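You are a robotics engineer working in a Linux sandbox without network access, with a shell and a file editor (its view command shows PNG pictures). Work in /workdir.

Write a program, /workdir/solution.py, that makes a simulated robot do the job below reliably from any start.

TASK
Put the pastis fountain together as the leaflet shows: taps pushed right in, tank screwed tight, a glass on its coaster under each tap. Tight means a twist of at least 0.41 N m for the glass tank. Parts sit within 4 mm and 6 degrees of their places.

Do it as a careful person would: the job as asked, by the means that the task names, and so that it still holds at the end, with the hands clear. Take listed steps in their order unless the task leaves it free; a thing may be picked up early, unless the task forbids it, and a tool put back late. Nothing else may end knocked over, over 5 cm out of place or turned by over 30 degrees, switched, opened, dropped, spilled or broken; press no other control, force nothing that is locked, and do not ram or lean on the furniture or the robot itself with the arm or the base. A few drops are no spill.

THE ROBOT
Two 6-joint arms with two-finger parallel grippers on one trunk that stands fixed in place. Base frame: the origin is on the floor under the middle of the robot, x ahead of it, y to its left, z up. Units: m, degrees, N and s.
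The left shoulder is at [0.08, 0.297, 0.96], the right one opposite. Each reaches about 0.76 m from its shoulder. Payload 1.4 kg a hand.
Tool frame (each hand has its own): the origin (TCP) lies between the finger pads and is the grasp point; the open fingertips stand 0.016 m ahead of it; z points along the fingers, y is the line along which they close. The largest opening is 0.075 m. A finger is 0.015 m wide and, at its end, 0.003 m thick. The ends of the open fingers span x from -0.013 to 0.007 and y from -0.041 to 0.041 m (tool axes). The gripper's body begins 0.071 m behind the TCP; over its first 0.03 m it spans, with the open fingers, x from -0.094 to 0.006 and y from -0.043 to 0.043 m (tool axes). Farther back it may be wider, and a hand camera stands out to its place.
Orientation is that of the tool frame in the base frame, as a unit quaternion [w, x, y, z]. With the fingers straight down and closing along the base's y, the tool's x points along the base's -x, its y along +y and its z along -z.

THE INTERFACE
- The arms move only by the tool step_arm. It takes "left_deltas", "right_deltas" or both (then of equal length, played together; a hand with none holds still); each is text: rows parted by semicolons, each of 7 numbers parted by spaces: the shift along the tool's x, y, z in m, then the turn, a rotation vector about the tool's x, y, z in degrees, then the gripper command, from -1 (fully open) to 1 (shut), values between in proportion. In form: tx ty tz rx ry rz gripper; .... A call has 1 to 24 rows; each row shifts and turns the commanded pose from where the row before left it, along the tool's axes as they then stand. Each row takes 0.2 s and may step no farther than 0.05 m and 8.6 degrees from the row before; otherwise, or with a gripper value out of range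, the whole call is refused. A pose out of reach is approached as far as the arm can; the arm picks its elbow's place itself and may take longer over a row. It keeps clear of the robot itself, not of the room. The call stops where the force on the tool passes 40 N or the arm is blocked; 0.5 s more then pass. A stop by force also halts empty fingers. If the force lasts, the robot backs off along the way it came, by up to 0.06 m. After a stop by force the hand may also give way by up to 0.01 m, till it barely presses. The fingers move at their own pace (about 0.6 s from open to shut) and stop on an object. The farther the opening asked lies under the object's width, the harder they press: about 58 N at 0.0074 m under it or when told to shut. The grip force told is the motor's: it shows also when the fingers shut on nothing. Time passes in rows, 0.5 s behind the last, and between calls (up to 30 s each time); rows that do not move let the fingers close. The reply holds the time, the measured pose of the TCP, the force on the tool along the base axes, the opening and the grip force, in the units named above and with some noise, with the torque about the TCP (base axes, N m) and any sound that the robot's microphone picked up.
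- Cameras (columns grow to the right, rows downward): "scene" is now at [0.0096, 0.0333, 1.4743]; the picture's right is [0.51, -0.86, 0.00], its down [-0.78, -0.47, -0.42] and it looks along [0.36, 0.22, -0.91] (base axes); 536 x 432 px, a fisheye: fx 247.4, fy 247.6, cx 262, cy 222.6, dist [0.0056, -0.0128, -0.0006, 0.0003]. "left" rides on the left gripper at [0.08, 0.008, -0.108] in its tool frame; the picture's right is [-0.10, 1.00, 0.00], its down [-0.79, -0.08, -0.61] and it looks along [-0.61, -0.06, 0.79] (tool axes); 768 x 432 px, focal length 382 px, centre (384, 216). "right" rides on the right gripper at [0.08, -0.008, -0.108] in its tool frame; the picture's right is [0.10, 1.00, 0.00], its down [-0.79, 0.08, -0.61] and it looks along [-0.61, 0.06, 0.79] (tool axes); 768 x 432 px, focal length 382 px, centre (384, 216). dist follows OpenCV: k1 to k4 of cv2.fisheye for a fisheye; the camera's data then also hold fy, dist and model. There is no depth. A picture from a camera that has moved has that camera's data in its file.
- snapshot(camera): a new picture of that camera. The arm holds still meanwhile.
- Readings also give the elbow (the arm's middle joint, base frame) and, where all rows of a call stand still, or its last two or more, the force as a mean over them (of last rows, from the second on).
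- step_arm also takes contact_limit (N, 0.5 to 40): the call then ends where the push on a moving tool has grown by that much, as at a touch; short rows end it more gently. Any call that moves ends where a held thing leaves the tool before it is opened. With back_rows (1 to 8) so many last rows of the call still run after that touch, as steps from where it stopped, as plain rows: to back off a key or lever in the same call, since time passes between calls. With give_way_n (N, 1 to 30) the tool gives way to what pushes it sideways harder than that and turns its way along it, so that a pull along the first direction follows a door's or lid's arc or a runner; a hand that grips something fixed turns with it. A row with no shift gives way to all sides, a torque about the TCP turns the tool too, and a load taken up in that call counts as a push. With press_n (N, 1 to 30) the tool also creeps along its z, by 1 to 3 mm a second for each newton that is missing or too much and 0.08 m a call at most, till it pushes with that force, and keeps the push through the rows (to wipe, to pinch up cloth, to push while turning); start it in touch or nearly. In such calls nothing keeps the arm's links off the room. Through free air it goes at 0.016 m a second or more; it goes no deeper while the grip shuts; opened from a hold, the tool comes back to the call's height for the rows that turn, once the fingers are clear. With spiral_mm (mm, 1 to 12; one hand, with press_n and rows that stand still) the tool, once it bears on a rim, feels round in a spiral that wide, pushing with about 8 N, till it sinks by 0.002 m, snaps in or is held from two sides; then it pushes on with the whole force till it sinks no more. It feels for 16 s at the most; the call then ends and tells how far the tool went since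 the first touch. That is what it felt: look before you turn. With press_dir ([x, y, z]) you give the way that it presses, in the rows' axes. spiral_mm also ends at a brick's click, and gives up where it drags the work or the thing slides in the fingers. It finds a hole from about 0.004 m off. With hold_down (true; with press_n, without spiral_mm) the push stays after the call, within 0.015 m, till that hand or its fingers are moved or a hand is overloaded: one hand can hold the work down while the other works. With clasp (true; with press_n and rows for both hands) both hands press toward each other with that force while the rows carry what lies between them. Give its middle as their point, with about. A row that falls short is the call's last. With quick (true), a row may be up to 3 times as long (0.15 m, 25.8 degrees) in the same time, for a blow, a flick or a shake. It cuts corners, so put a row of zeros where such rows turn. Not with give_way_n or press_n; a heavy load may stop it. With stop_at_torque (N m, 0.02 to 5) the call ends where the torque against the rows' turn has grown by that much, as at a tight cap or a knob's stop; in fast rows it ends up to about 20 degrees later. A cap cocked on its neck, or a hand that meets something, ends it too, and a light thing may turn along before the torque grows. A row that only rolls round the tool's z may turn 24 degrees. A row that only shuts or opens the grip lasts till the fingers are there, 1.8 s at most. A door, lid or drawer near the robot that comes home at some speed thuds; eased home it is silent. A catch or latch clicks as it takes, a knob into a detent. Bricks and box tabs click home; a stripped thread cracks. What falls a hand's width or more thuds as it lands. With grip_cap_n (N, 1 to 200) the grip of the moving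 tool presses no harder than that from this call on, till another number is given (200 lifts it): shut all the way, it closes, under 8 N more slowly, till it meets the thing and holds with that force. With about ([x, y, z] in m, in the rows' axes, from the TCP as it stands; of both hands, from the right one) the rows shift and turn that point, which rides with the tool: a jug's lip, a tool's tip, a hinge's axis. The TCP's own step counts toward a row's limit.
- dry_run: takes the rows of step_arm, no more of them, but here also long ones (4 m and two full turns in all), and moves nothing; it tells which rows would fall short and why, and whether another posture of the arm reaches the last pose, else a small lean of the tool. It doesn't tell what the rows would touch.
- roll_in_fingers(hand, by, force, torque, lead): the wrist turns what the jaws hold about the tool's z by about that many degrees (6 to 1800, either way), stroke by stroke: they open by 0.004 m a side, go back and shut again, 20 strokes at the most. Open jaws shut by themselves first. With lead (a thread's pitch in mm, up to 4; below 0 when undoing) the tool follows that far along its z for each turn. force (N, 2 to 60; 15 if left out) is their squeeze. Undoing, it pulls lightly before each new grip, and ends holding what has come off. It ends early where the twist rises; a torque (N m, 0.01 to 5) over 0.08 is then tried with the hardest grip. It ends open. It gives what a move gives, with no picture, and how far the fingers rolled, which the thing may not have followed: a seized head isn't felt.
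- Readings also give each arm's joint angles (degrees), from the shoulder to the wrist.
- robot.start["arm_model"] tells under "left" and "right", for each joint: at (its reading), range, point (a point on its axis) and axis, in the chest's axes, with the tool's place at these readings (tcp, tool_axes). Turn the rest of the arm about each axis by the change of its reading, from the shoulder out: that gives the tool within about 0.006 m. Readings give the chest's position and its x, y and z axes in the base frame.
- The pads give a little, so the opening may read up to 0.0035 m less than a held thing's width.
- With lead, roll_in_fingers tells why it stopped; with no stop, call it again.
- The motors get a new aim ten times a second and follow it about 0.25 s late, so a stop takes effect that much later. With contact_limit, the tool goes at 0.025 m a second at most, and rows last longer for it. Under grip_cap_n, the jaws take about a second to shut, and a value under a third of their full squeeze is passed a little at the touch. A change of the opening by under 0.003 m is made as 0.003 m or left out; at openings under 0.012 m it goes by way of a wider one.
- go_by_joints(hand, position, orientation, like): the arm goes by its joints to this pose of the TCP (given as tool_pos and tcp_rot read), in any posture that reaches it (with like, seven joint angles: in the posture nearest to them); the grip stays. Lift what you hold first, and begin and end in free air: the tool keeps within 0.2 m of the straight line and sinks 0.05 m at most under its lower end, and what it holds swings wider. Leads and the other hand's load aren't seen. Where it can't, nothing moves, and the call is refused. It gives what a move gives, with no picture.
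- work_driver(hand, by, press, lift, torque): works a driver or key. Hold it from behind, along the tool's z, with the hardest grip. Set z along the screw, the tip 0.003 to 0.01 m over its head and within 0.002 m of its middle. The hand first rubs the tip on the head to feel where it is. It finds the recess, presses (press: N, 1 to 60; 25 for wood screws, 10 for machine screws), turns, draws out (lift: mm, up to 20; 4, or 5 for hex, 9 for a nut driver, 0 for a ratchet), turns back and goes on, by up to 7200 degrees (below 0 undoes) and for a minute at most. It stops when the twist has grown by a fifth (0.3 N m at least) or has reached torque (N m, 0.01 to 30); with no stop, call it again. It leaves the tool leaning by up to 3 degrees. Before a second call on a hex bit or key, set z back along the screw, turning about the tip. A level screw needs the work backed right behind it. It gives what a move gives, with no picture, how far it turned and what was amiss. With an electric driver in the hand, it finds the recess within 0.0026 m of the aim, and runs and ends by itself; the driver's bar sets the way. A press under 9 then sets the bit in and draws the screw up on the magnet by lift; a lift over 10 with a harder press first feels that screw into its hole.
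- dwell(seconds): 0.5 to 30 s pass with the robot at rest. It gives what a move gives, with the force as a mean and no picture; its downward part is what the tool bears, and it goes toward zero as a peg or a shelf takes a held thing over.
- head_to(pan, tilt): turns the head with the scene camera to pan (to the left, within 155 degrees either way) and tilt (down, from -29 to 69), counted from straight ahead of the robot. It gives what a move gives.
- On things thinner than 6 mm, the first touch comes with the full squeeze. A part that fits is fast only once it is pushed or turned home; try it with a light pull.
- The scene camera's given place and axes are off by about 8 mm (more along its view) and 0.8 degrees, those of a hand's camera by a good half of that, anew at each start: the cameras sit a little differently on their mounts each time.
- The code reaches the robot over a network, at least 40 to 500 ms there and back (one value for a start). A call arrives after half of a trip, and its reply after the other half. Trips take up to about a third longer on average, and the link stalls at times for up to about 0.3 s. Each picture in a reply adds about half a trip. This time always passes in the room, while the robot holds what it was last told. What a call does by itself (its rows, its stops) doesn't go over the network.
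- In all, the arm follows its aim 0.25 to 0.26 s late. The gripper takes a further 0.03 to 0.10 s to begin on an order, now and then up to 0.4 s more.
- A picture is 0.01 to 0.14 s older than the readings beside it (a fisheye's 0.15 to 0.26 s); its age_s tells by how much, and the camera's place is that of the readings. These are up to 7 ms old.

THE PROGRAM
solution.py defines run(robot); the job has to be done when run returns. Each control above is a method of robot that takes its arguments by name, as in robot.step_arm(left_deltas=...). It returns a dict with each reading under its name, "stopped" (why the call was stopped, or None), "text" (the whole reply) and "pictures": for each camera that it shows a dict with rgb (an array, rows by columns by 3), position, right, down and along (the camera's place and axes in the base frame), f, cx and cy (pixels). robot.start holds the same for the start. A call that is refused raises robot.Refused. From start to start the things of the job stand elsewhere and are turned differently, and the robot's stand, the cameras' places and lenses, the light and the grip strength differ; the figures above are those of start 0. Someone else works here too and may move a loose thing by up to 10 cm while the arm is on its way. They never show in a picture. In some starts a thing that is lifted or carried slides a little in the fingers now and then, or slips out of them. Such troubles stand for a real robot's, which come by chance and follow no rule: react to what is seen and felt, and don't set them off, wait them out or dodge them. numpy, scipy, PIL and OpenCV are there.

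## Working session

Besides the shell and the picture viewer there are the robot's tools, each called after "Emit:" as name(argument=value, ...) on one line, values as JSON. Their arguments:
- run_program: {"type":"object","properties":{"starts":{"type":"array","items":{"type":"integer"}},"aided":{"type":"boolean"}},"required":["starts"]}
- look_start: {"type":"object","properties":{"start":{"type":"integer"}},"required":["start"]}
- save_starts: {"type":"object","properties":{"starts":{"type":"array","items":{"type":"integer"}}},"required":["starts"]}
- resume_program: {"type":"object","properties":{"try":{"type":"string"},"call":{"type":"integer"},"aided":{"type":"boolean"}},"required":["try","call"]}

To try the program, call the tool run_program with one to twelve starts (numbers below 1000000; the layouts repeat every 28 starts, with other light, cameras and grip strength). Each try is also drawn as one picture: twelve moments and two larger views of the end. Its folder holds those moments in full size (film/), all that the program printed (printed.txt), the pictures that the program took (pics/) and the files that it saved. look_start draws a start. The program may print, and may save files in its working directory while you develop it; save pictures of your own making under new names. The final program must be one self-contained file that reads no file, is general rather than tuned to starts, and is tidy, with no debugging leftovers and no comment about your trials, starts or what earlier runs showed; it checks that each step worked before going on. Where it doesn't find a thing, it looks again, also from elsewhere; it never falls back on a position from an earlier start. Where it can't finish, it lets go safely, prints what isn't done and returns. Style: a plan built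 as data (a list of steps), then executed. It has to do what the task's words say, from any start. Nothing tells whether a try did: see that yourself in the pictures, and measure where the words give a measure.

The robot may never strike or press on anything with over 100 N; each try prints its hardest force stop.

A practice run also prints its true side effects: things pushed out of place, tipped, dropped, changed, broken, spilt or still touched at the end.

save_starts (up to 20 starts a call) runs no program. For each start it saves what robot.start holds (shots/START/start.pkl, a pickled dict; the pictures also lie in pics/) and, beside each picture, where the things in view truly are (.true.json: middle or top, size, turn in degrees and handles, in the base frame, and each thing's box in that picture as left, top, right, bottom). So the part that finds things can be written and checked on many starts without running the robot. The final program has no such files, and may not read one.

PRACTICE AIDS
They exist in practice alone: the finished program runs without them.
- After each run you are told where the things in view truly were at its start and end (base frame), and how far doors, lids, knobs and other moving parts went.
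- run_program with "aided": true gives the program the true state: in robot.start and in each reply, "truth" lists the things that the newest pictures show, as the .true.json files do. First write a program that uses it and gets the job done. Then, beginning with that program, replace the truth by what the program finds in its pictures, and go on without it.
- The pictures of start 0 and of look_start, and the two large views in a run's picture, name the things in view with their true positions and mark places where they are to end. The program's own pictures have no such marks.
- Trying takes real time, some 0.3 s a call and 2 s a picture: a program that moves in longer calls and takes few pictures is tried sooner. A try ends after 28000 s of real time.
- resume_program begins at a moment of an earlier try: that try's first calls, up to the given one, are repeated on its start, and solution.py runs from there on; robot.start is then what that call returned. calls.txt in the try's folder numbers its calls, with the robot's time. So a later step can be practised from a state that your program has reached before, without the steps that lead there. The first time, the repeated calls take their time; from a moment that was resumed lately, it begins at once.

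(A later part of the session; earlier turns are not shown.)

```bash
cd /workdir && ls src dev && wc -l src/* && cat src/p1_base.py src/p2_rig.py
```

```text
dev:
__pycache__
a.png
b.png
cal_cache.py
ck
crop.py
devlog.py
e2.py
env.py
f1.py
fake.py
fits.py
g2.py
g_hand.py
g_parts.py
geo.py
harness.py
j2.py
j3.py
j4.py
j5.py
jl.py
jl2.py
kfit.py
kfit2.py
kin0.py
lg.py
lib0.py
live.py
m0.png
m1.png
mask_left.png
mask_right.png
mm.py
mont.py
plan28.py
plot.py
pv.py
sfm.py
sup.py
t1.py
t10.py
t11.py
t12.py
t13.py
t14.py
t15.py
t16.py
t17.py
t18.py
t19.py
t2.py
t20.py
t21.py
t3.py
t4.py
t5.py
t6.py
t7.py
t8.py
t9.py
tab.py
tm.py
tmpview.py
vw.py
x1.py

src:
p1_base.py
p2_rig.py
p3_shapes.py
p4_parts.py
p5_sight.py
p6_calib.py
p6a_search.py
p7_room.py
p8_holds.py
p9_job.py
   181 src/p1_base.py
   180 src/p2_rig.py
   139 src/p3_shapes.py
   139 src/p4_parts.py
   147 src/p5_sight.py
   141 src/p6_calib.py
   169 src/p6a_search.py
   105 src/p7_room.py
   256 src/p8_holds.py
   602 src/p9_job.py
  2059 total
"""Assembles the pastis fountain in the order of its leaflet."""
import collections
import contextlib
import copy
import functools
import itertools

import cv2
import numpy as np
from scipy import ndimage, optimize, sparse
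from scipy.spatial import ConvexHull
from scipy.spatial.transform import Rotation

HANDS = ("left", "right")
SIDE = {"left": 1, "right": -1}
OTHER = {"left": "right", "right": "left"}
UP = np.array([0.0, 0.0, 1.0])


class Trouble(Exception):
    """A step did not work out as it should."""


class Missing(Trouble):
    """A thing is not where it was taken to be."""

    def __init__(self, thing):
        super().__init__(f"the {thing.kind.name} is not where it was")
        self.thing = thing


# ---------------------------------------------------------------- poses (4 x 4 matrices, metres and degrees)

def pose(position=(0, 0, 0), rotation=None):
    result = np.eye(4)
    result[:3, 3] = position
    if rotation is not None:
        result[:3, :3] = rotation
    return result


def spin(vector):
    return Rotation.from_rotvec(vector, degrees=True).as_matrix()


def spin_of(rotation):
    return Rotation.from_matrix(rotation[..., :3, :3]).as_rotvec(degrees=True)


def nudge(values):
    """The pose of three shifts and a rotation vector."""
    return pose(values[:3], spin(values[3:6]))


def turn_x(angle):
    return pose(rotation=spin([angle, 0, 0]))


def turn_y(angle):
    return pose(rotation=spin([0, angle, 0]))


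def turn_z(angle):
    return pose(rotation=spin([0, 0, angle]))


def shift(x=0.0, y=0.0, z=0.0):
    return pose((x, y, z))


def inverse(frame):
    return pose(-frame[:3, :3].T @ frame[:3, 3], frame[:3, :3].T)


def carry(frame, points):
    return np.asarray(points) @ frame[:3, :3].T + frame[:3, 3]


def unit(vectors):
    return vectors / np.maximum(np.linalg.norm(vectors, axis=-1, keepdims=True), 1e-12)


def square_to(vector, way):
    """The part of a vector that is square to a unit vector."""
    return vector - (vector @ way) * way


def yaw_of(frame):
    return np.degrees(np.arctan2(frame[1, 0], frame[0, 0]))


def tilt_of(frame):
    return np.degrees(np.arccos(np.clip(frame[2, 2], -1, 1)))


def distance(first, second):
    return np.linalg.norm(first[:3, 3] - second[:3, 3])


def angle_between(first, second):
    return np.linalg.norm(spin_of(first[:3, :3].T @ second[:3, :3]))


def displaced(frames, offsets):
    """One or many poses, shifted along the base axes."""
    result = frames.copy()
    result[..., :3, 3] += offsets
    return result


def blend(first, second, share):
    """The pose a share of the way along the straight line between two poses."""
    turn = spin_of(first[:3, :3].T @ second[:3, :3])
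    return pose(first[:3, 3] + share * (second[:3, 3] - first[:3, 3]), first[:3, :3] @ spin(share * turn))


def pointing(heading=0.0, lean=0.0):
    """A tool with level jaws whose fingers lean from straight down toward a heading."""
    return turn_z(heading) @ turn_y(180 - lean)


# ---------------------------------------------------------------- the arms' kinematics

JOINT_LOW = np.array([-148.0, -88, 22, -88, 2, -118])
JOINT_HIGH = np.array([173.0, 118, 175, 88, 178, 118])
JOINT_HOME = np.array([0.0, 0, 90, 0, 90, 0])
JOINT_POINTS = np.array([[0, 0, 0], [0.02, 0, 0], [0.02, 0, 0.264], [0.265, 0, 0.324], [0.339, 0, 0.324],
                         [0.374, 0, 0.324]])
TOOL_AT_HOME = shift(0.5053, 0, 0.28) @ turn_y(90)
WRIST_IN_TOOL = np.array([-0.044, 0, -0.1663])


class Chain:
    """Forward and inverse kinematics of one arm."""

    def __init__(self, hand, chest):
        self.side = side = SIDE[hand]
        self.base = np.asarray(chest) + [0.06, 0.3 * side, 0]
        self.offsets = np.zeros(6)  # true minus read joint angles
        self.axes = np.array([[0, 0, -side], [0, 1, 0], [0, 1, 0], [0, 1, 0], [0, 0, side], [-side, 0, 0]], float)

    def links(self, joints):
        """Points on the joint axes, the axes and the tool pose, for one or many postures."""
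        turns = (joints + self.offsets - JOINT_HOME)[..., None] * self.axes
        turns = spin(turns.reshape(-1, 3)).reshape(turns.shape + (3,))
        rotation, point, points, axes = np.eye(3), self.base, [], []
        for index, link in enumerate(np.diff(np.vstack([JOINT_POINTS, TOOL_AT_HOME[:3, 3]]), axis=0)):
            rotation = rotation @ turns[..., index, :, :]
            axes.append(rotation @ self.axes[index])
            points.append(point + 0 * axes[-1])
            point = point + rotation @ link
        tool = np.zeros(point.shape[:-1] + (4, 4))
        tool[..., :3, :3], tool[..., :3, 3], tool[..., 3, 3] = rotation @ TOOL_AT_HOME[:3, :3], point, 1
        return np.stack(points, -2), np.stack(axes, -2), tool

    def tool(self, joints):
        return self.links(joints)[2]

    def jacobian(self, joints, point=None):
        """Shift of a point on the tool (m) and turn of the tool (rad) for each radian of each joint."""
        points, axes, tool = self.links(joints)
        return np.vstack([np.cross(axes, (tool[:3, 3] if point is None else point) - points).T, axes.T])

    def solve(self, tool):
        """The joint angles for one or many tool poses; NaN where the arm is too short."""
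        x, y, z = np.moveaxis(tool[..., :3, :3] @ WRIST_IN_TOOL + tool[..., :3, 3] - self.base, -1, 0)
        heading = np.arctan2(y, x)
        ahead = np.stack([np.cos(heading), np.sin(heading), 0 * heading], -1)
        across, fingers = np.cross(UP, ahead), tool[..., :3, 2]
        pitch = np.arctan2(-fingers[..., 2], (fingers * ahead).sum(-1))
        swing = np.arcsin(np.clip((fingers * across).sum(-1), -1, 1))
        under = -np.sin(pitch)[..., None] * ahead - np.cos(pitch)[..., None] * UP
        roll = np.arctan2(-(tool[..., :3, 1] * under).sum(-1), (tool[..., :3, 0] * under).sum(-1))
        out, up = np.hypot(x, y) - 0.02 - 0.074 * np.cos(pitch), z + 0.074 * np.sin(pitch)
        upper, fore = 0.264, np.hypot(0.245, 0.06)
        cosine = (out ** 2 + up ** 2 - upper ** 2 - fore ** 2) / (2 * upper * fore)
        bend = np.where(abs(cosine) <= 1, np.arccos(np.clip(cosine, -1, 1)), np.nan)
        shoulder = np.arctan2(out, up) - np.arctan2(fore * np.sin(bend), upper + fore * np.cos(bend))
        elbow = bend + np.arctan2(0.06, 0.245)
        return np.degrees(np.stack([-self.side * heading, shoulder, elbow, pitch + np.pi / 2 - shoulder - elbow,
                                    np.pi / 2 + self.side * swing, -self.side * roll], -1)) - self.offsets


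# ---------------------------------------------------------------- moving the arms and taking pictures

FULL_OPENING = 0.075
FRICTION = np.array([0.24, 0.36, 0.56, 0.42, 0.44, 0.42])  # how far each joint trails its aim, degrees
SLIGHT = np.array([0.1, 0.1, 0.15, 0.2, 0.3, 0.4])  # a joint is not set going for fewer degrees than these
STIFFNESS = np.array([1.4, 1.4, 1.4, 0.175, 0.175, 0.175])  # N m for each degree that a joint is off its aim


class Arm:
    """One arm: its readings, its calibration and the aim that its motors were last given."""

    def __init__(self, hand, start):
        self.hand = hand
        self.told = Chain(hand, start["chest position"])  # the arm as its readings tell it
        self.chain = Chain(hand, start["chest position"])  # the arm as it truly is
        self.opening, self.load, self.view = FULL_OPENING, None, None
        self.read(start)
        self.aim = self.told.tool(self.joints)
        self.sag = np.zeros(6)  # the part of aim minus reading that is neither friction nor load
        self.mount = self.given_mount = inverse(self.aim) @ given_camera(start["pictures"][hand])

    def read(self, reply):
        joints = np.delete(reply[self.hand + "_joint angles"], 2)
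        jacobian = self.told.jacobian(joints)[:3] * np.radians(1)
        miss = np.array(reply[self.hand + "_tool_pos"]) - self.told.tool(joints)[:3, 3]
        self.joints = joints + jacobian.T @ np.linalg.solve(jacobian @ jacobian.T + 4e-6 * np.eye(3), miss)
        self.width = reply[self.hand + "_gripper_width"]
        if self.load:
            self.load.place = self.tool @ self.load.hold

    def unload(self):
        thing, self.load = self.load, None
        thing.hold = None
        return thing

    @property
    def tool(self):
        return self.chain.tool(self.joints)

    @property
    def lag(self):
        return self.told.solve(self.aim) - self.joints

    def lead_for(self, joints, force=(0, 0, 0), torque=(0, 0, 0), point=None):
        """How far the aims must lead the joints for the tool to exert a force and a torque at a point."""
        return self.chain.jacobian(joints, point).T @ np.r_[force, torque] / STIFFNESS

    def bearing(self, joints):
        """The lead that bears the weight of the thing in the hand."""
        if self.load is None:
            return np.zeros(6)
        kind = self.load.kind
        return self.lead_for(joints, 9.81 * kind.mass * UP, point=carry(self.chain.tool(joints) @ self.load.hold, kind.middle))

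    def friction(self, joints):
        """How far the joints trail their aims in a posture; the more they bear, the farther."""
        reach = np.linalg.norm((self.told.links(joints)[0][4] - self.told.base)[:2])
        return FRICTION + [0, 0.95 * reach, 0, 0, 0, 0] + 0.05 * abs(self.bearing(joints))

    def twist(self, way, axis):
        """The torque that the tool exerts about the z axis of a frame, after its joints have moved a way."""
        torques = (self.lag - self.sag - np.sign(way) * self.friction(self.joints)) * STIFFNESS
        levers = self.chain.jacobian(self.joints, axis[:3, 3]).T
        doubt = np.diag([1.5, 1.5, 3, 0.15, 0.15, 2]) ** 2
        noise = np.diag(0.6 * self.friction(self.joints) * STIFFNESS) ** 2
        return (doubt @ levers.T @ np.linalg.solve(levers @ doubt @ levers.T + noise, torques))[3:] @ axis[:3, 2]

    def rows(self, postures):
        """Rows of step_arm that take the aim through joint postures; the aim is moved along."""
        rows, grip = [], 1 - 2 * self.opening / FULL_OPENING
        for goal in self.told.tool(np.array(postures)):
            count = int(max(distance(self.aim, goal) / 0.049, angle_between(self.aim, goal) / 8.4)) + 1
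            for aim in [blend(self.aim, goal, (index + 1) / count) for index in range(count - 1)] + [goal]:
                step = inverse(self.aim) @ aim
                rows.append(" ".join(f"{value:.6f}" for value in (*step[:3, 3], *spin_of(step), grip)))
                self.aim = aim
        return rows


def given_camera(picture):
    axes = np.array([picture["right"], picture["down"], picture["along"]]).T
    return pose(picture["position"], Rotation.from_matrix(axes).as_matrix())


def leeway(joints):
    """Degrees left to the nearest joint limit in one or many postures."""
    return np.nan_to_num(np.minimum(joints - JOINT_LOW, JOINT_HIGH - joints).min(-1), nan=-99)


def eased(count):
    """Shares of a way for its rows, shorter at both ends so that the arm does not swing."""
    steps = np.minimum(np.minimum(np.arange(count) + 1, (count - np.arange(count)) * 0.7), 2.0)
    return np.cumsum(steps) / steps.sum()


class Rig:
    """The robot, moved in true (calibrated) poses."""

    def __init__(self, robot):
        self.robot = robot
        self.arms = {hand: Arm(hand, robot.start) for hand in HANDS}
        self.reply = robot.start

    def call(self, name, **arguments):
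        try:
            self.reply = getattr(self.robot, name)(**arguments)
        except self.robot.Refused as refusal:
            raise Trouble(f"{name} was refused: {refusal}") from refusal
        if "left_joint angles" in self.reply:
            for arm in self.arms.values():
                arm.read(self.reply)
        return self.reply

    def send(self, arm, aims, **options):
        """Runs an arm's motors through joint aims; raises where the move is stopped."""
        rows = arm.rows(np.clip(aims, JOINT_LOW - [0, 0, 6, 0, 0, 0], JOINT_HIGH))
        for part in np.array_split(rows, -(-len(rows) // 24)):
            stopped = self.call("step_arm", **{arm.hand + "_deltas": ";".join(part)}, **options)["stopped"]
            if stopped:
                for own in self.arms.values():
                    own.aim, own.sag = own.told.tool(own.joints), np.zeros(6)
                if arm.load and "left the tool" in stopped:
                    raise Missing(arm.unload())
                raise Trouble(f"the {arm.hand} arm was stopped: {stopped}")

    def follow(self, arm, postures, push=None):
        """Takes the joints through postures, leading each by its friction.

        In touch with something, push is a further lead; in free air it is None, and the sag is learnt.
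        """
        anchor, run, aims = arm.joints, np.zeros(6), []
        for posture in postures:
            step = np.where(abs(posture - anchor) > SLIGHT, posture - anchor, 0)
            anchor, run = anchor + step, np.where(step * run < 0, step, run + step)
            lead = np.sign(run) * arm.friction(posture) + arm.sag + arm.bearing(posture)
            aims.append(posture + lead + (0 if push is None else push))
        self.send(arm, aims)
        if push is None:
            arm.sag = arm.sag + np.where(abs(run) > 1, 0.2 * (postures[-1] - arm.joints), 0)

    def line(self, arm, goal, step=0.02, push=None):
        """Moves the tool straight to a pose."""
        start = arm.tool
        length = max(distance(start, goal) / step, angle_between(start, goal) / 6)
        postures = arm.chain.solve(np.array([blend(start, goal, share) for share in eased(int(length + 1.9))]))
        if leeway(postures).min() < -3:
            raise Trouble(f"the {arm.hand} hand cannot reach along its way")
        self.follow(arm, postures, push)

    def settle(self, arm, goal, free, point=(0, 0, 0), tolerance=0.0008):
        """Corrects the tool's pose until a point of it (in tool axes) is in place; along free that matters less."""
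        weights = np.diag([1, 1, 1, 0.03, 0.03, 0.03]) - 0.6 * np.pad(np.outer(free, free), (0, 3))
        reluctance = np.diag([0.3, 1.2, 0.7, 0.3, 0.2, 0.1]) ** 2 / 1e6
        eagerness = np.full(6, 0.8)
        for turn in range(9):
            tool, before = arm.tool, arm.joints
            miss = weights @ np.r_[carry(goal, point) - carry(tool, point), np.radians(spin_of(goal @ inverse(tool)))]
            if np.linalg.norm(miss) < tolerance * (1 + turn / 8):
                return
            slope = weights @ arm.chain.jacobian(before, carry(tool, point)) * np.radians(1)
            step = np.linalg.solve(slope.T @ slope + reluctance, slope.T @ miss)
            way = np.sign(step) * (np.linalg.norm(slope * step, axis=0) > 0.2 * np.linalg.norm(miss))
            self.send(arm, [before + step + arm.sag + arm.bearing(before) + way * eagerness * arm.friction(before)])
            share = (arm.joints - before) / step
            eagerness += abs(way) * (0.2 * (share < 0.3) - 0.2 * (share > 1.7))

    def press(self, arm, force=(0, 0, 0), point=None):
        """Eases the aims over until the tool, where it stands, exerts only a force at a point."""
        lead = arm.sag + arm.lead_for(arm.joints, force, point=point)
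        self.send(arm, arm.joints + np.linspace(arm.lag, lead, 4)[1:])

    def fingers(self, arm, opening, force=200):
        arm.opening = opening
        self.send(arm, [arm.told.solve(arm.aim)], grip_cap_n=force)

    def picture(self, arm):
        arm.view = View(arm, self.call("snapshot", camera=arm.hand)["pictures"][arm.hand])
        return arm.view
```

```bash
cd /workdir && cat src/p9_job.py
```

```text
# ---------------------------------------------------------------- looking and handling

TIGHT = 0.7  # N m to screw the tank to, well over the 0.41 asked for
PITCH = 0.0025
DOUBT = np.array([0.003, 0.003, 0.0018, 0.7, 0.7, 2])  # of the place of a thing that stands: m and degrees


class Workman:
    """The skills that the steps are made of."""

    def __init__(self, robot):
        self.rig = Rig(robot)
        self.room = Room(self.rig.arms)
        self.lost = []  # things that have to be looked for

    # moving about

    def other(self, arm):
        return self.rig.arms[OTHER[arm.hand]]

    def move(self, arm, tool):
        ends = np.array([arm.joints, arm.chain.solve(tool)])
        self.rig.follow(arm, self.room.way(arm, ends, arm.width, arm.load and (arm.load.kind, arm.load.hold)))

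    def park(self, arm):
        parked = mirrored(arm.hand, *PARKED)
        if arm.load:
            parked = pose(parked[:3, 3], spin([0, 0, yaw_of(parked) - yaw_of(arm.tool)]) @ arm.tool[:3, :3])
        if distance(arm.tool, parked) > 0.03:
            self.move(arm, parked)

    # looking

    def survey(self, kinds, change):
        """Looks over the table with both hands from changed outlooks, calibrates the arms and finds the parts."""
        views = []
        for arm in self.rig.arms.values():
            self.rig.line(self.other(arm), mirrored(OTHER[arm.hand], *PARKED), 0.03)
            for outlook in SURVEY:
                self.rig.line(arm, mirrored(arm.hand, *np.add(outlook, change)), 0.03)
                views.append(self.rig.picture(arm))
        self.rig.line(arm, mirrored(arm.hand, *PARKED), 0.03)
        calibrate(views, {hand: fit_mount([view for view in views if view.arm.hand == hand]) for hand in HANDS})
        self.room.board, things = find_parts(kinds, views)
        self.room.things = things + [Thing(kind, self.room.board @ place) for kind, place in FITTINGS]

    def screens(self, *things):
        return [solid for other in self.room.things if other not in things and other.kind.mass
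                and np.linalg.norm(other.middle - things[0].middle) < 0.2 for solid in other.solids]

    def refit(self, things, views, doubt=DOUBT, axes=np.eye(3)):
        """Corrects the places of things that stand still, as one body; doubt is given along and about some axes."""
        first, level = things[0], np.eye(4)
        if tilt_of(inverse(self.room.board) @ first.place) < 4:
            lean = spin(np.degrees(np.cross(first.place[:3, 2], self.room.board[:3, 2])))
            level = pose(first.middle, lean) @ pose(-first.middle)
        else:
            doubt = np.maximum(doubt, [0, 0, 0, 3, 3, 0])
        fit = refine([solid for thing in things for solid in thing.solids], level, views, doubt, 16,
                     pose(first.middle, axes), self.screens(*things))
        if fit.support < 0.6 * first.clarity:
            raise Missing(first)
        for thing in things:
            thing.place = fit.place @ thing.place

    def refit_load(self, arm, view):
        """Corrects the pose of the thing in a hand, which may have slid; returns False if other things hide it."""
        thing = arm.load
        screens, points = self.screens(thing), thing.outline(view.eye)
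        if view.sees(points, screens).sum() < 0.8 * view.sees(points).sum():
            return False
        doubt = np.array([0.002, 0.0005, 0.002, 1.5, 4, 2] if view.arm is arm else [0.002, 0.002, 0.002, 2, 3, 2])
        close, wide = (refine(thing.shape, thing.place, [view], doubt * widen, 14 * widen, arm.tool @ thing.grip.pad, screens)
                       for widen in (1, 3))
        fit = wide if wide.support > close.support + 0.04 else close
        if fit.support < 0.45 * thing.clarity:
            raise Trouble(f"the {thing.kind.name} does not show in the hand")
        thing.place, thing.hold = fit.place, inverse(arm.tool) @ fit.place
        return True

    def posts(self, arm, things, way, beside):
        """Tool poses that show things from the side of a way, their costs and their lines of sight.

        They keep clear of some postures of the other arm.
        """
        middle, view, screens = things[0].middle, copy.copy(arm.view), self.screens(*things)
        tools = np.array([shift(*middle) @ turn_z(SIDE[arm.hand] * -heading) @ shift(-back, 0, 0.035) @ pointing(0, lean)
                          for heading in range(-30, 151, 15) for back in (0.08, 0.11, 0.14, 0.18) for lean in (15, 30, 45, 60)])
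        sights = middle - (tools @ arm.mount)[:, :3, 3]
        costs = strain(arm, tools, 0, self.room, beside=beside) + 20 * np.linalg.norm(sights, axis=1) + 4 * abs(unit(sights) @ way)
        for index in np.flatnonzero(np.isfinite(costs)):
            view.camera, view.width = tools[index] @ arm.mount, FULL_OPENING
            costs[index] += sum(6 * (1 - view.sees(thing.outline(view.eye), screens).mean()) for thing in things)
        return tools, costs, unit(sights)

    def watch(self, things, way, beside=()):
        """Pictures of things from the side of a way, by a free hand that stays where it took the last one.

        Given the postures that the other arm will work in, a first picture from elsewhere tells the distance.
        """
        choices = [(arm, *self.posts(arm, things, way, beside)) for arm in self.rig.arms.values() if arm.load is None]
        arm, tools, costs, sights = min(choices, key=lambda own: own[2].min())
        if not np.isfinite(costs.min()):
            raise Trouble(f"the {things[0].kind.name} cannot be seen from the side")
        chosen = [np.argmin(costs)]
        if len(beside):
            costs = self.posts(arm, things, way, beside[:1])[1] + np.where(sights @ sights[chosen[0]] < 0.6, 0, np.inf)
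            chosen = [np.argmin(costs)] * bool(np.isfinite(costs.min())) + chosen
        else:
            self.park(self.other(arm))
        return [self.picture_from(arm, tools[index]) for index in chosen]

    def picture_from(self, arm, tool):
        self.move(arm, tool)
        if arm.opening != FULL_OPENING:
            self.rig.fingers(arm, FULL_OPENING)
        return self.rig.picture(arm)

    def overlook(self, point, heading):
        """A picture of a point from well above it, by a free hand that points roughly along a heading; None if none can."""
        choices = np.array(list(itertools.product(range(-60, 61, 20), (-10, 5, 20, 35), (0.2, 0.26, 0.32))))
        tools = np.array([pose(point) @ pointing(heading + turn, lean) @ shift(0.44 * back + 0.03, 0, -back)
                          for turn, lean, back in choices])
        own = abs(choices[:, 0]) / 20 + 20 * choices[:, 2] + np.where(tools[:, 2, 3] < BOARD_HEIGHT + 0.175, np.inf, 0)
        arms = [arm for arm in self.rig.arms.values() if arm.load is None]
        costs = np.array([own + strain(arm, tools, 0, self.room) for arm in arms])
        if not np.isfinite(costs).any():
            return None
        arm, tool = arms[costs.min(1).argmin()], tools[costs.min(0).argmin()]
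        self.park(self.other(arm))
        return self.picture_from(arm, tool)

    def find(self, thing):
        """Looks for a thing that was missed: where it was, near there, then all over the board."""
        board, kind = self.room.board, thing.kind
        others = [own for own in self.room.things if own not in self.lost and own.hold is None]
        was = carry(inverse(board), thing.middle)
        last = was * [1, 1, 0]
        spots = grid((-0.25, 0.22), (-0.55, 0.55), 0.005)
        spots = spots[gap([solid for own in others for solid in own.solids], carry(board, np.insert(spots, 2, 0.005, axis=1))) > 0]
        around = [last + [x, y, 0] for x, y in ((-0.07, 0.07), (0.07, 0.07), (0.07, -0.07), (-0.07, -0.07))]
        everywhere = np.insert(grid((-0.08, 0.09), (-0.42, 0.43), 0.14), 2, 0, axis=1)
        views = []
        for points, reach in (([was] * 3, 0.13), (around, 0.2), (everywhere, 1.0)):
            taken = [self.overlook(carry(board, point), heading) for point, heading in zip(points, itertools.cycle((-55, 0, 55)))]
            views += filter(None, taken)
            fit = refine(thing.shape, thing.place, nearest_views(views, thing.middle), [0.003] * 3 + [2] * 3, 10,
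                         pose(thing.middle), self.screens(thing))
            if fit.support > 0.7 * thing.clarity:
                thing.place, thing.clarity = fit.place, 0.8 * thing.clarity
                return
            near = spots[np.linalg.norm(spots - last[:2], axis=1) < reach]
            for found in pick_out([kind], loose_fits(kind, board, near, views), others):
                thing.place, thing.on_stand = found.place, False
                return
        raise Trouble(f"the {kind.name} cannot be found")

    # handling

    def grasp(self, hold):
        arm, thing, grip = hold.arm, hold.thing, hold.grip
        self.park(self.other(arm))
        self.rig.fingers(arm, grip.opening)
        for turn in range(3):
            short = thing.place @ hold.tool @ shift(z=-STAND_OFF)
            if turn == 0 or distance(arm.tool, short) > 0.006:
                self.move(arm, short)
                self.refit([thing], [self.rig.picture(arm)])
        goal = thing.place @ hold.tool
        self.rig.line(arm, goal, 0.015)
        self.rig.settle(arm, goal, goal[:3, 1], tolerance=0.0011)
        if distance(arm.tool, goal) < 0.003 + 0.05 * grip.width:
            self.rig.fingers(arm, 0, grip.force)
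        if not -0.005 < arm.width - grip.width < 0.003:
            self.release(arm, grip)
            raise Missing(thing)
        off = inverse(arm.tool) @ goal
        arm.load, thing.grip, thing.on_stand = thing, grip, False
        thing.hold = shift(off[0, 3], 0, off[2, 3]) @ inverse(hold.tool)

    def take(self, hold, way_out):
        self.grasp(hold)
        self.rig.line(hold.arm, displaced(hold.arm.tool, way_out), 0.012)
        self.refit_load(hold.arm, self.rig.picture(hold.arm))

    def release(self, arm, grip):
        if arm.load:
            arm.unload()
        self.rig.fingers(arm, grip.opening)
        self.rig.line(arm, arm.tool @ shift(z=-STAND_OFF), 0.015)

    def lower(self, arm, goal, way_out, force):
        """Moves the tool to a pose against a way out, or until its load is stopped, and presses there."""
        for _ in range(8):
            left = (arm.tool - goal)[:3, 3] @ way_out
            self.rig.line(arm, displaced(goal, way_out * max(left - 0.013, -0.0012)), 0.005, push=0)
            if not 0.0005 < (arm.tool - goal)[:3, 3] @ way_out < left - 0.001:
                break
        self.shove(arm, way_out, force)

    def shove(self, arm, way_out, force):
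        """Presses the thing in a hand against a way out until it yields no more, and eases off."""
        for _ in range(4):
            before = arm.tool
            self.rig.press(arm, -force * way_out, arm.load.place[:3, 3])
            if distance(arm.tool, before) < 0.002:
                break
        self.rig.press(arm)

    def turn_for(self, arm, step, seat):
        return best_turn(self.room, arm, (arm.load.kind, arm.load.hold), arm.load.grip.opening, step, seat)

    def set_down(self, arm, place):
        """Stands the thing in a hand on the board."""
        thing = arm.load
        thing.hold = thing.hold @ inverse(self.turn_for(arm, ON_BOARD, place))
        self.move(arm, shift(z=LIFT) @ place @ inverse(thing.hold))
        self.refit_load(arm, self.rig.picture(arm))
        self.lower(arm, place @ inverse(thing.hold), UP, 1.0)
        self.release(arm, thing.grip)
        self.refit([thing], [self.rig.picture(arm)], 1.6 * DOUBT)

    def transfer(self, thing, place):
        """Moves a thing to a place on the board."""
        hold = best_hold(self.room, thing, ON_BOARD, place)
        self.take(hold, LIFT * UP)
        self.set_down(hold.arm, place)

    def set_aside(self, arm):
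        """Stands the thing in a hand on a free spot of the board nearby."""
        thing = arm.load
        places, costs = spare_places(self.room, thing)
        tools = places[:, None] @ thing.kind.turns @ inverse(thing.hold)
        costs += strain(arm, tools, LIFT * UP, self.room, thing.grip.opening).min(1)
        if not np.isfinite(costs.min()):
            raise Trouble(f"the {thing.kind.name} cannot be put down as it is held")
        self.set_down(arm, places[np.argmin(costs)])

    def tighten(self, arm, step, seat):
        """Turns the part in a hand clockwise on its seat, stroke by stroke; returns whether it got tight."""
        first, grip = arm.tool, arm.load.grip
        axis = pose(carry(first, grip.pad[:3, 3]), seat[:3, :3])
        thread = max((inverse(seat) @ arm.load.place)[2, 3], 0)
        thing, turned, angle, twist = arm.unload(), 0, 0, 0

        def sunk():
            return min(turned * PITCH / 360, thread)

        def posture(angle):
            return arm.chain.solve(axis @ shift(z=-sunk()) @ turn_z(-angle) @ inverse(axis) @ first)

        while twist < TIGHT and turned < 360 * (step.thread / PITCH + 2):
            if angle > step.sweep - 10:
                self.rig.press(arm)
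                self.rig.fingers(arm, grip.width + 0.012)
                self.rig.follow(arm, [posture(angle * (1 - share)) for share in eased(14)])
                self.rig.fingers(arm, 0, grip.force)
                angle = 0
            snug = twist > 0.25
            if snug:
                self.rig.fingers(arm, 0)
            way = [posture(angle + more) for more in ((2,) if snug else (4, 8, 12) if turned > 600 else (6, 12, 18))]
            before = arm.joints
            self.rig.follow(arm, way, arm.lead_for(way[-1], -step.force * UP, -twist * snug * UP, axis[:3, 3]))
            twist = -arm.twist(way[-1] - before, axis)
            gained = -spin_of(arm.tool @ inverse(first))[2] - angle
            angle, turned = angle + gained, turned + gained
            thing.place = seat @ shift(z=thread - sunk())
        self.rig.press(arm)
        thing.place = seat @ shift(z=thread * (twist < TIGHT))
        return twist >= TIGHT


# ---------------------------------------------------------------- putting a part into its seat

APPROACH = (0.0105, 0.007, 0.0035, -0.0005, -0.006, -0.0065, -0.007, -0.0075)  # heights over the seat's mouth


class Insertion:
    """Puts the thing in a hand into a step's seat, in a given turn, as the camera of a watching hand guides it."""

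    def __init__(self, job, arm, step, turn, watcher):
        self.job, self.rig, self.arm, self.step, self.turn, self.watcher = job, job.rig, arm, step, turn, watcher
        self.thing = arm.load
        self.probe = np.zeros(3)  # how far aside of the seat's middle the part is offered

    def tool_at(self, out):
        step = self.step
        return self.job.seat(step) @ pose(step.out * (step.thread + out) + self.probe) @ self.turn @ inverse(self.thing.hold)

    def stray(self):
        """How far the part's leading end is aside of its line."""
        nose = carry(self.thing.hold, self.step.nose)
        return square_to(carry(self.arm.tool, nose) - carry(self.tool_at(0), nose), self.job.way_out(self.step))

    def look(self):
        view = self.rig.picture(self.watcher)
        shown = self.job.refit_load(self.arm, view)
        self.job.sight(self.step, [view], self.watcher is not self.arm)
        return shown

    def back_off(self):
        self.rig.line(self.arm, self.tool_at(self.step.depth + 0.016), 0.009)

    def approach(self):
        """Brings the part into the mouth in short moves, each of which makes up for how the ones before strayed.

        On the rim that draws it toward the middle. Returns the offset that the aims need, or None if it stays there.
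        """
        step, offset = self.step, np.zeros(3)
        for height in APPROACH:
            self.rig.line(self.arm, displaced(self.tool_at(max(step.depth + height, -0.001)), offset), 0.005, push=0)
            offset = np.clip(offset - (0.5 if height > -0.005 else 1.0) * self.stray(), -0.007, 0.007)
            self.look()
            entered = self.job.offset(step)[0] - step.thread < max(step.depth - 0.0035, 0.002)
            if entered or height < -0.005 and np.linalg.norm(self.stray()) < 0.0014:
                return offset
        return None

    def tries(self):
        """Offers the part until it is home; after some misses it is offered a little aside, each time another way."""
        step, arm = self.step, self.arm
        for attempt in range(8):
            if not self.look() and attempt % 3 == 0:
                self.rig.line(arm, shift(z=0.045) @ arm.tool)
                self.job.refit_load(arm, self.rig.picture(self.watcher))
                self.back_off()
            self.probe = spin(137 * attempt * step.out) @ [0, 0.0018 * (attempt > 2), 0]
            offset = self.approach()
            if offset is not None:
                self.job.lower(arm, displaced(self.tool_at(0), offset), self.job.way_out(step), step.force)
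                self.look()
                out, aside, _ = self.job.offset(step)
                if out - step.thread < 0.002 + 0.2 * step.depth and aside < step.slack + 0.0004 * attempt:
                    return
            self.back_off()
        raise Trouble(f"the {step.kind.name} does not go into its seat")

    def run(self):
        """Leaves the hand holding the part in its seat, or else clear of it."""
        self.job.move(self.arm, self.tool_at(self.step.depth + 0.02))
        try:
            self.tries()
        except Trouble:
            if self.arm.load:
                self.back_off()
            raise


# ---------------------------------------------------------------- the job

SURVEY_CHANGES = [(0, 0, 0, 0, 0), (0.04, 0.02, -0.01, -10, 0), (0.01, -0.04, 0.02, 12, 4)]
TRIES = 6


class Job(Workman):
    """Carries out the steps of a plan."""

    def __init__(self, robot, plan):
        super().__init__(robot)
        self.plan, self.done = plan, []
        self.parts = {}  # the thing that was chosen for each step
        self.setbacks = collections.Counter()

    # parts and their seats

    def seat(self, step):
        return self.parts[step.base].place @ step.seat

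    def way_out(self, step):
        return self.seat(step)[:3, :3] @ step.out

    def offset(self, step):
        """How far a step's part is out of its seat, aside of it and turned from it."""
        error = inverse(self.seat(step)) @ self.parts[step].place
        away = carry(error, step.nose) - step.nose
        turned = min(angle_between(error, turn) for turn in step.kind.turns) if step.kind.period else tilt_of(error)
        return away @ step.out, np.linalg.norm(square_to(away, step.out)), turned

    def at_seat(self, step):
        out, aside, _ = self.offset(step)
        return -0.006 < out < step.hover and aside < 0.012

    def lodged(self, step):
        """Whether a step's part sits in its seat so deep that it must not be pulled, only driven farther."""
        return (step in self.parts and self.parts[step].hold is None and self.at_seat(step)
                and self.offset(step)[0] < max(step.depth / 2, step.thread - 0.001))

    def sight(self, step, views, same_distance=False):
        """Corrects the place of all that is assembled from what pictures show around a step's seat."""
        marks, before = [self.parts[own] for own in step.marks], self.seat(step)
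        doubt = DOUBT * [0.05 if same_distance else 1, 1, 1, 1, 1, 1]
        bearing = np.degrees(np.arctan2(*(marks[0].middle - views[-1].eye)[1::-1]))
        self.refit(marks, views, doubt, spin(bearing * UP))
        for own in {*self.done, step}:
            if self.parts[own] not in marks and self.parts[own].hold is None:
                self.parts[own].place = displaced(self.parts[own].place, (self.seat(step) - before)[:3, 3])

    def check(self, step, view):
        """Raises unless a picture shows a step's part in its seat."""
        thing, doubt = self.parts[step], np.array([0.002, 0.002, 0.0012, 2, 2, 2])
        self.sight(step, [view])
        if step.action is not Job.fit and self.lodged(step):
            thing.place = self.seat(step) @ pose(step.out * self.offset(step)[0] / 2)
            doubt[:3] = 0.0004 + 0.003 * step.out
        self.refit([thing], [view], doubt, self.seat(step)[:3, :3])
        out, aside, turned = self.offset(step)
        lenience = 0.0004 * self.setbacks[step]
        if out > step.proud + lenience or aside > step.slack + 0.0015 + lenience / 2 or turned > 5.5:
            raise Trouble(f"the {step.kind.name} is not in its seat")
        if thing.kind.period:
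            thing.place = min(thing.place @ thing.kind.turns, key=lambda own: angle_between(own, self.seat(step)))

    def check_from_side(self, step, arm):
        """Checks a step from where the hand that did it stands if that shows the joint from the side, else from there."""
        things, way_out = [self.parts[step.base], self.parts[step]], self.way_out(step)
        square = abs(unit(self.seat(step)[:3, 3] - (arm.tool @ arm.mount)[:3, 3]) @ way_out) < 0.3
        self.check(step, self.rig.picture(arm) if square else self.watch(things, way_out)[0])

    # getting hold of a step's part

    def choose(self, step):
        if step not in self.parts:
            steps = [own for own in self.plan if own.kind is step.kind and own not in self.parts]
            things = [thing for thing in self.room.all_of(step.kind) if thing not in self.parts.values()]
            self.parts[step] = best_part(self.room, things, steps, self.parts[self.plan[0]].place)
        return self.parts[step]

    def free_hands(self):
        for arm in self.rig.arms.values():
            if arm.load:
                self.set_aside(arm)

    def fetch(self, step):
        """Gets a step's part into a hand; returns that arm and the turn in which to seat the part."""
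        for arm in self.rig.arms.values():
            if arm.load and arm.load is self.parts.get(step):
                with contextlib.suppress(Trouble):
                    self.park(self.other(arm))
                    return arm, self.turn_for(arm, step, self.seat(step))
        self.free_hands()
        thing = self.choose(step)
        place = None if self.at_seat(step) else stopover(self.room, thing, step, self.seat(step))[1]
        if place is not None:
            self.transfer(thing, place)
        hold = best_hold(self.room, thing, step, self.seat(step))
        self.take(hold, self.way_out(step) * step.hover if self.at_seat(step) else LIFT * UP)
        return hold.arm, self.turn_for(hold.arm, step, self.seat(step))

    def grasp_in_place(self, step):
        self.free_hands()
        hold = hold_in_place(self.room, self.parts[step], step)
        self.grasp(hold)
        return hold.arm

    # the actions of the plan

    def stand(self, step):
        """Stands the foot where the hands can do the later steps."""
        self.free_hands()
        self.parts = {step: self.room.all_of(FOOT)[0]}
        for thing, place in arrangement(self.room, self.plan[1:]):
            self.transfer(thing, place)

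    def fit(self, step):
        """Takes a part and puts it on its seat."""
        arm, turn = self.fetch(step)
        Insertion(self, arm, step, turn, arm).run()
        self.release(arm, arm.load.grip)
        self.check(step, self.rig.picture(arm))

    def plug(self, step):
        """Takes a tap and pushes it right in."""
        if self.lodged(step):
            arm = self.grasp_in_place(step)
            self.shove(arm, self.way_out(step), step.force)
        else:
            arm, turn = self.fetch(step)
            Insertion(self, arm, step, turn, arm).run()
        self.release(arm, arm.load.grip)
        self.check_from_side(step, arm)

    def screw(self, step):
        """Takes the tank, sets it on the thread while the other hand's camera watches, and turns it tight."""
        if self.lodged(step):
            arm = self.grasp_in_place(step)
        else:
            arm, turn = self.fetch(step)
            seated = self.seat(step) @ turn
            sweep = np.array([seated @ turn_z(-share * step.sweep) @ inverse(arm.load.hold) for share in (0, 0.5, 1)])
            views = self.watch([self.parts[step.base], Thing(step.kind, seated)], UP, [arm.joints, *arm.chain.solve(sweep)])
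            self.sight(step, views)
            Insertion(self, arm, step, turn, self.other(arm)).run()
        grip = arm.load.grip
        tight = self.tighten(arm, step, self.seat(step))
        self.release(arm, grip)
        self.check_from_side(step, arm)
        if not tight:
            raise Trouble(f"the {step.kind.name} does not get tight")

    # running the plan

    def look_over(self):
        """Surveys the table, and again from other outlooks while something is not found."""
        for change in SURVEY_CHANGES[:-1]:
            with contextlib.suppress(Trouble):
                return self.survey([step.kind for step in self.plan], change)
        return self.survey([step.kind for step in self.plan], SURVEY_CHANGES[-1])

    def riders(self, thing):
        """The parts that have been put on a thing, each with its step."""
        found = []
        for step in self.done:
            if step.base and self.parts[step.base] in [thing, *(self.parts[own] for own in found)]:
                found.append(step)
        return found

    def recover(self):
        """Gets empty hands clear, finds what is lost and takes back the steps that no longer hold."""
        for arm in self.rig.arms.values():
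            if arm.load is None and arm.opening == 0:
                self.rig.fingers(arm, min(arm.width + 0.02, FULL_OPENING))
                with contextlib.suppress(Trouble):
                    self.rig.line(arm, arm.tool @ shift(z=-STAND_OFF))
        while self.lost:
            thing, before = self.lost[0], self.lost[0].place
            riders = self.riders(thing)
            self.lost += [self.parts[step] for step in riders if self.parts[step] not in self.lost]
            self.find(thing)
            if thing.kind.period:
                thing.place = min(thing.place @ thing.kind.turns, key=lambda own: angle_between(own, before))
            self.lost.remove(thing)
            for step in riders:
                self.parts[step].place = self.seat(step)
                if distance(thing.place, before) < 0.008:
                    self.lost.remove(self.parts[step])
            self.done = [step for step in self.done if not step.base or self.at_seat(step)]
            if thing.kind is FOOT and len(self.done) == 1:
                self.done = []

    def perform(self, step):
        self.recover()
        if step is self.next_step():
            step.action(self, step)
            self.done.append(step)

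    def next_step(self):
        return next((step for step in self.plan if step not in self.done), None)

    def work(self):
        self.look_over()
        while step := self.next_step():
            try:
                self.perform(step)
            except (Trouble, ValueError) as trouble:
                self.setbacks[step] += 1
                if self.setbacks[step] == TRIES:
                    raise Trouble(trouble) from trouble
                if isinstance(trouble, Missing) and trouble.thing not in self.lost:
                    self.lost.append(trouble.thing)

    def leave(self):
        """Puts down whatever is held and draws the hands back."""
        for arm in self.rig.arms.values():
            with contextlib.suppress(Trouble):
                if arm.load:
                    self.set_aside(arm)
                self.park(arm)

    def run(self):
        try:
            self.work()
        except Trouble as trouble:
            print(f"Stopped because {trouble}.")
            print("Not done:", ", ".join(step.name for step in self.plan if step not in self.done))
        else:
            print("The fountain is assembled.")
        if self.room.board is not None:
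            self.leave()


def leaflet():
    """The steps of the leaflet, in its order."""
    foot = Step("foot", Job.stand, FOOT)
    coasters = [Step(f"{name} coaster", Job.fit, COASTER, foot, shift(x, 0, 0.018), depth=0.001, slack=0.002)
                for name, x in (("first", 0.072), ("second", -0.072))]
    glasses = [Step(f"{name} glass", Job.fit, GLASS, coaster, shift(z=0.004), depth=0.01, slack=0.0018, landmark=foot)
               for name, coaster in zip(("first", "second"), coasters)]
    block = Step("tap block", Job.fit, BLOCK, foot, shift(z=0.122), depth=0.017, force=3)
    taps = [Step(f"{name} tap", Job.plug, TAP, block, turn_z(yaw) @ shift(0.028, 0, 0.012), depth=0.017, force=8,
                 out=(1, 0, 0), proud=0.0016) for name, yaw in (("first", 0), ("second", 180))]
    seal = Step("seal", Job.fit, SEAL, block, shift(z=0.027), depth=0.013)
    tank = Step("tank", Job.screw, TANK, block, shift(z=0.0314), depth=0.003, slack=0.002, thread=0.0075, sweep=75)
    sieve = Step("sieve", Job.fit, SIEVE, tank, shift(z=0.071), depth=0.029)
    lid = Step("lid", Job.fit, LID, sieve, shift(z=0.0365), depth=0.0065, landmark=tank)
    return [foot, *coasters, *glasses, block, *taps, seal, tank, sieve, lid]


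def run(robot):
    Job(robot, leaflet()).run()
```

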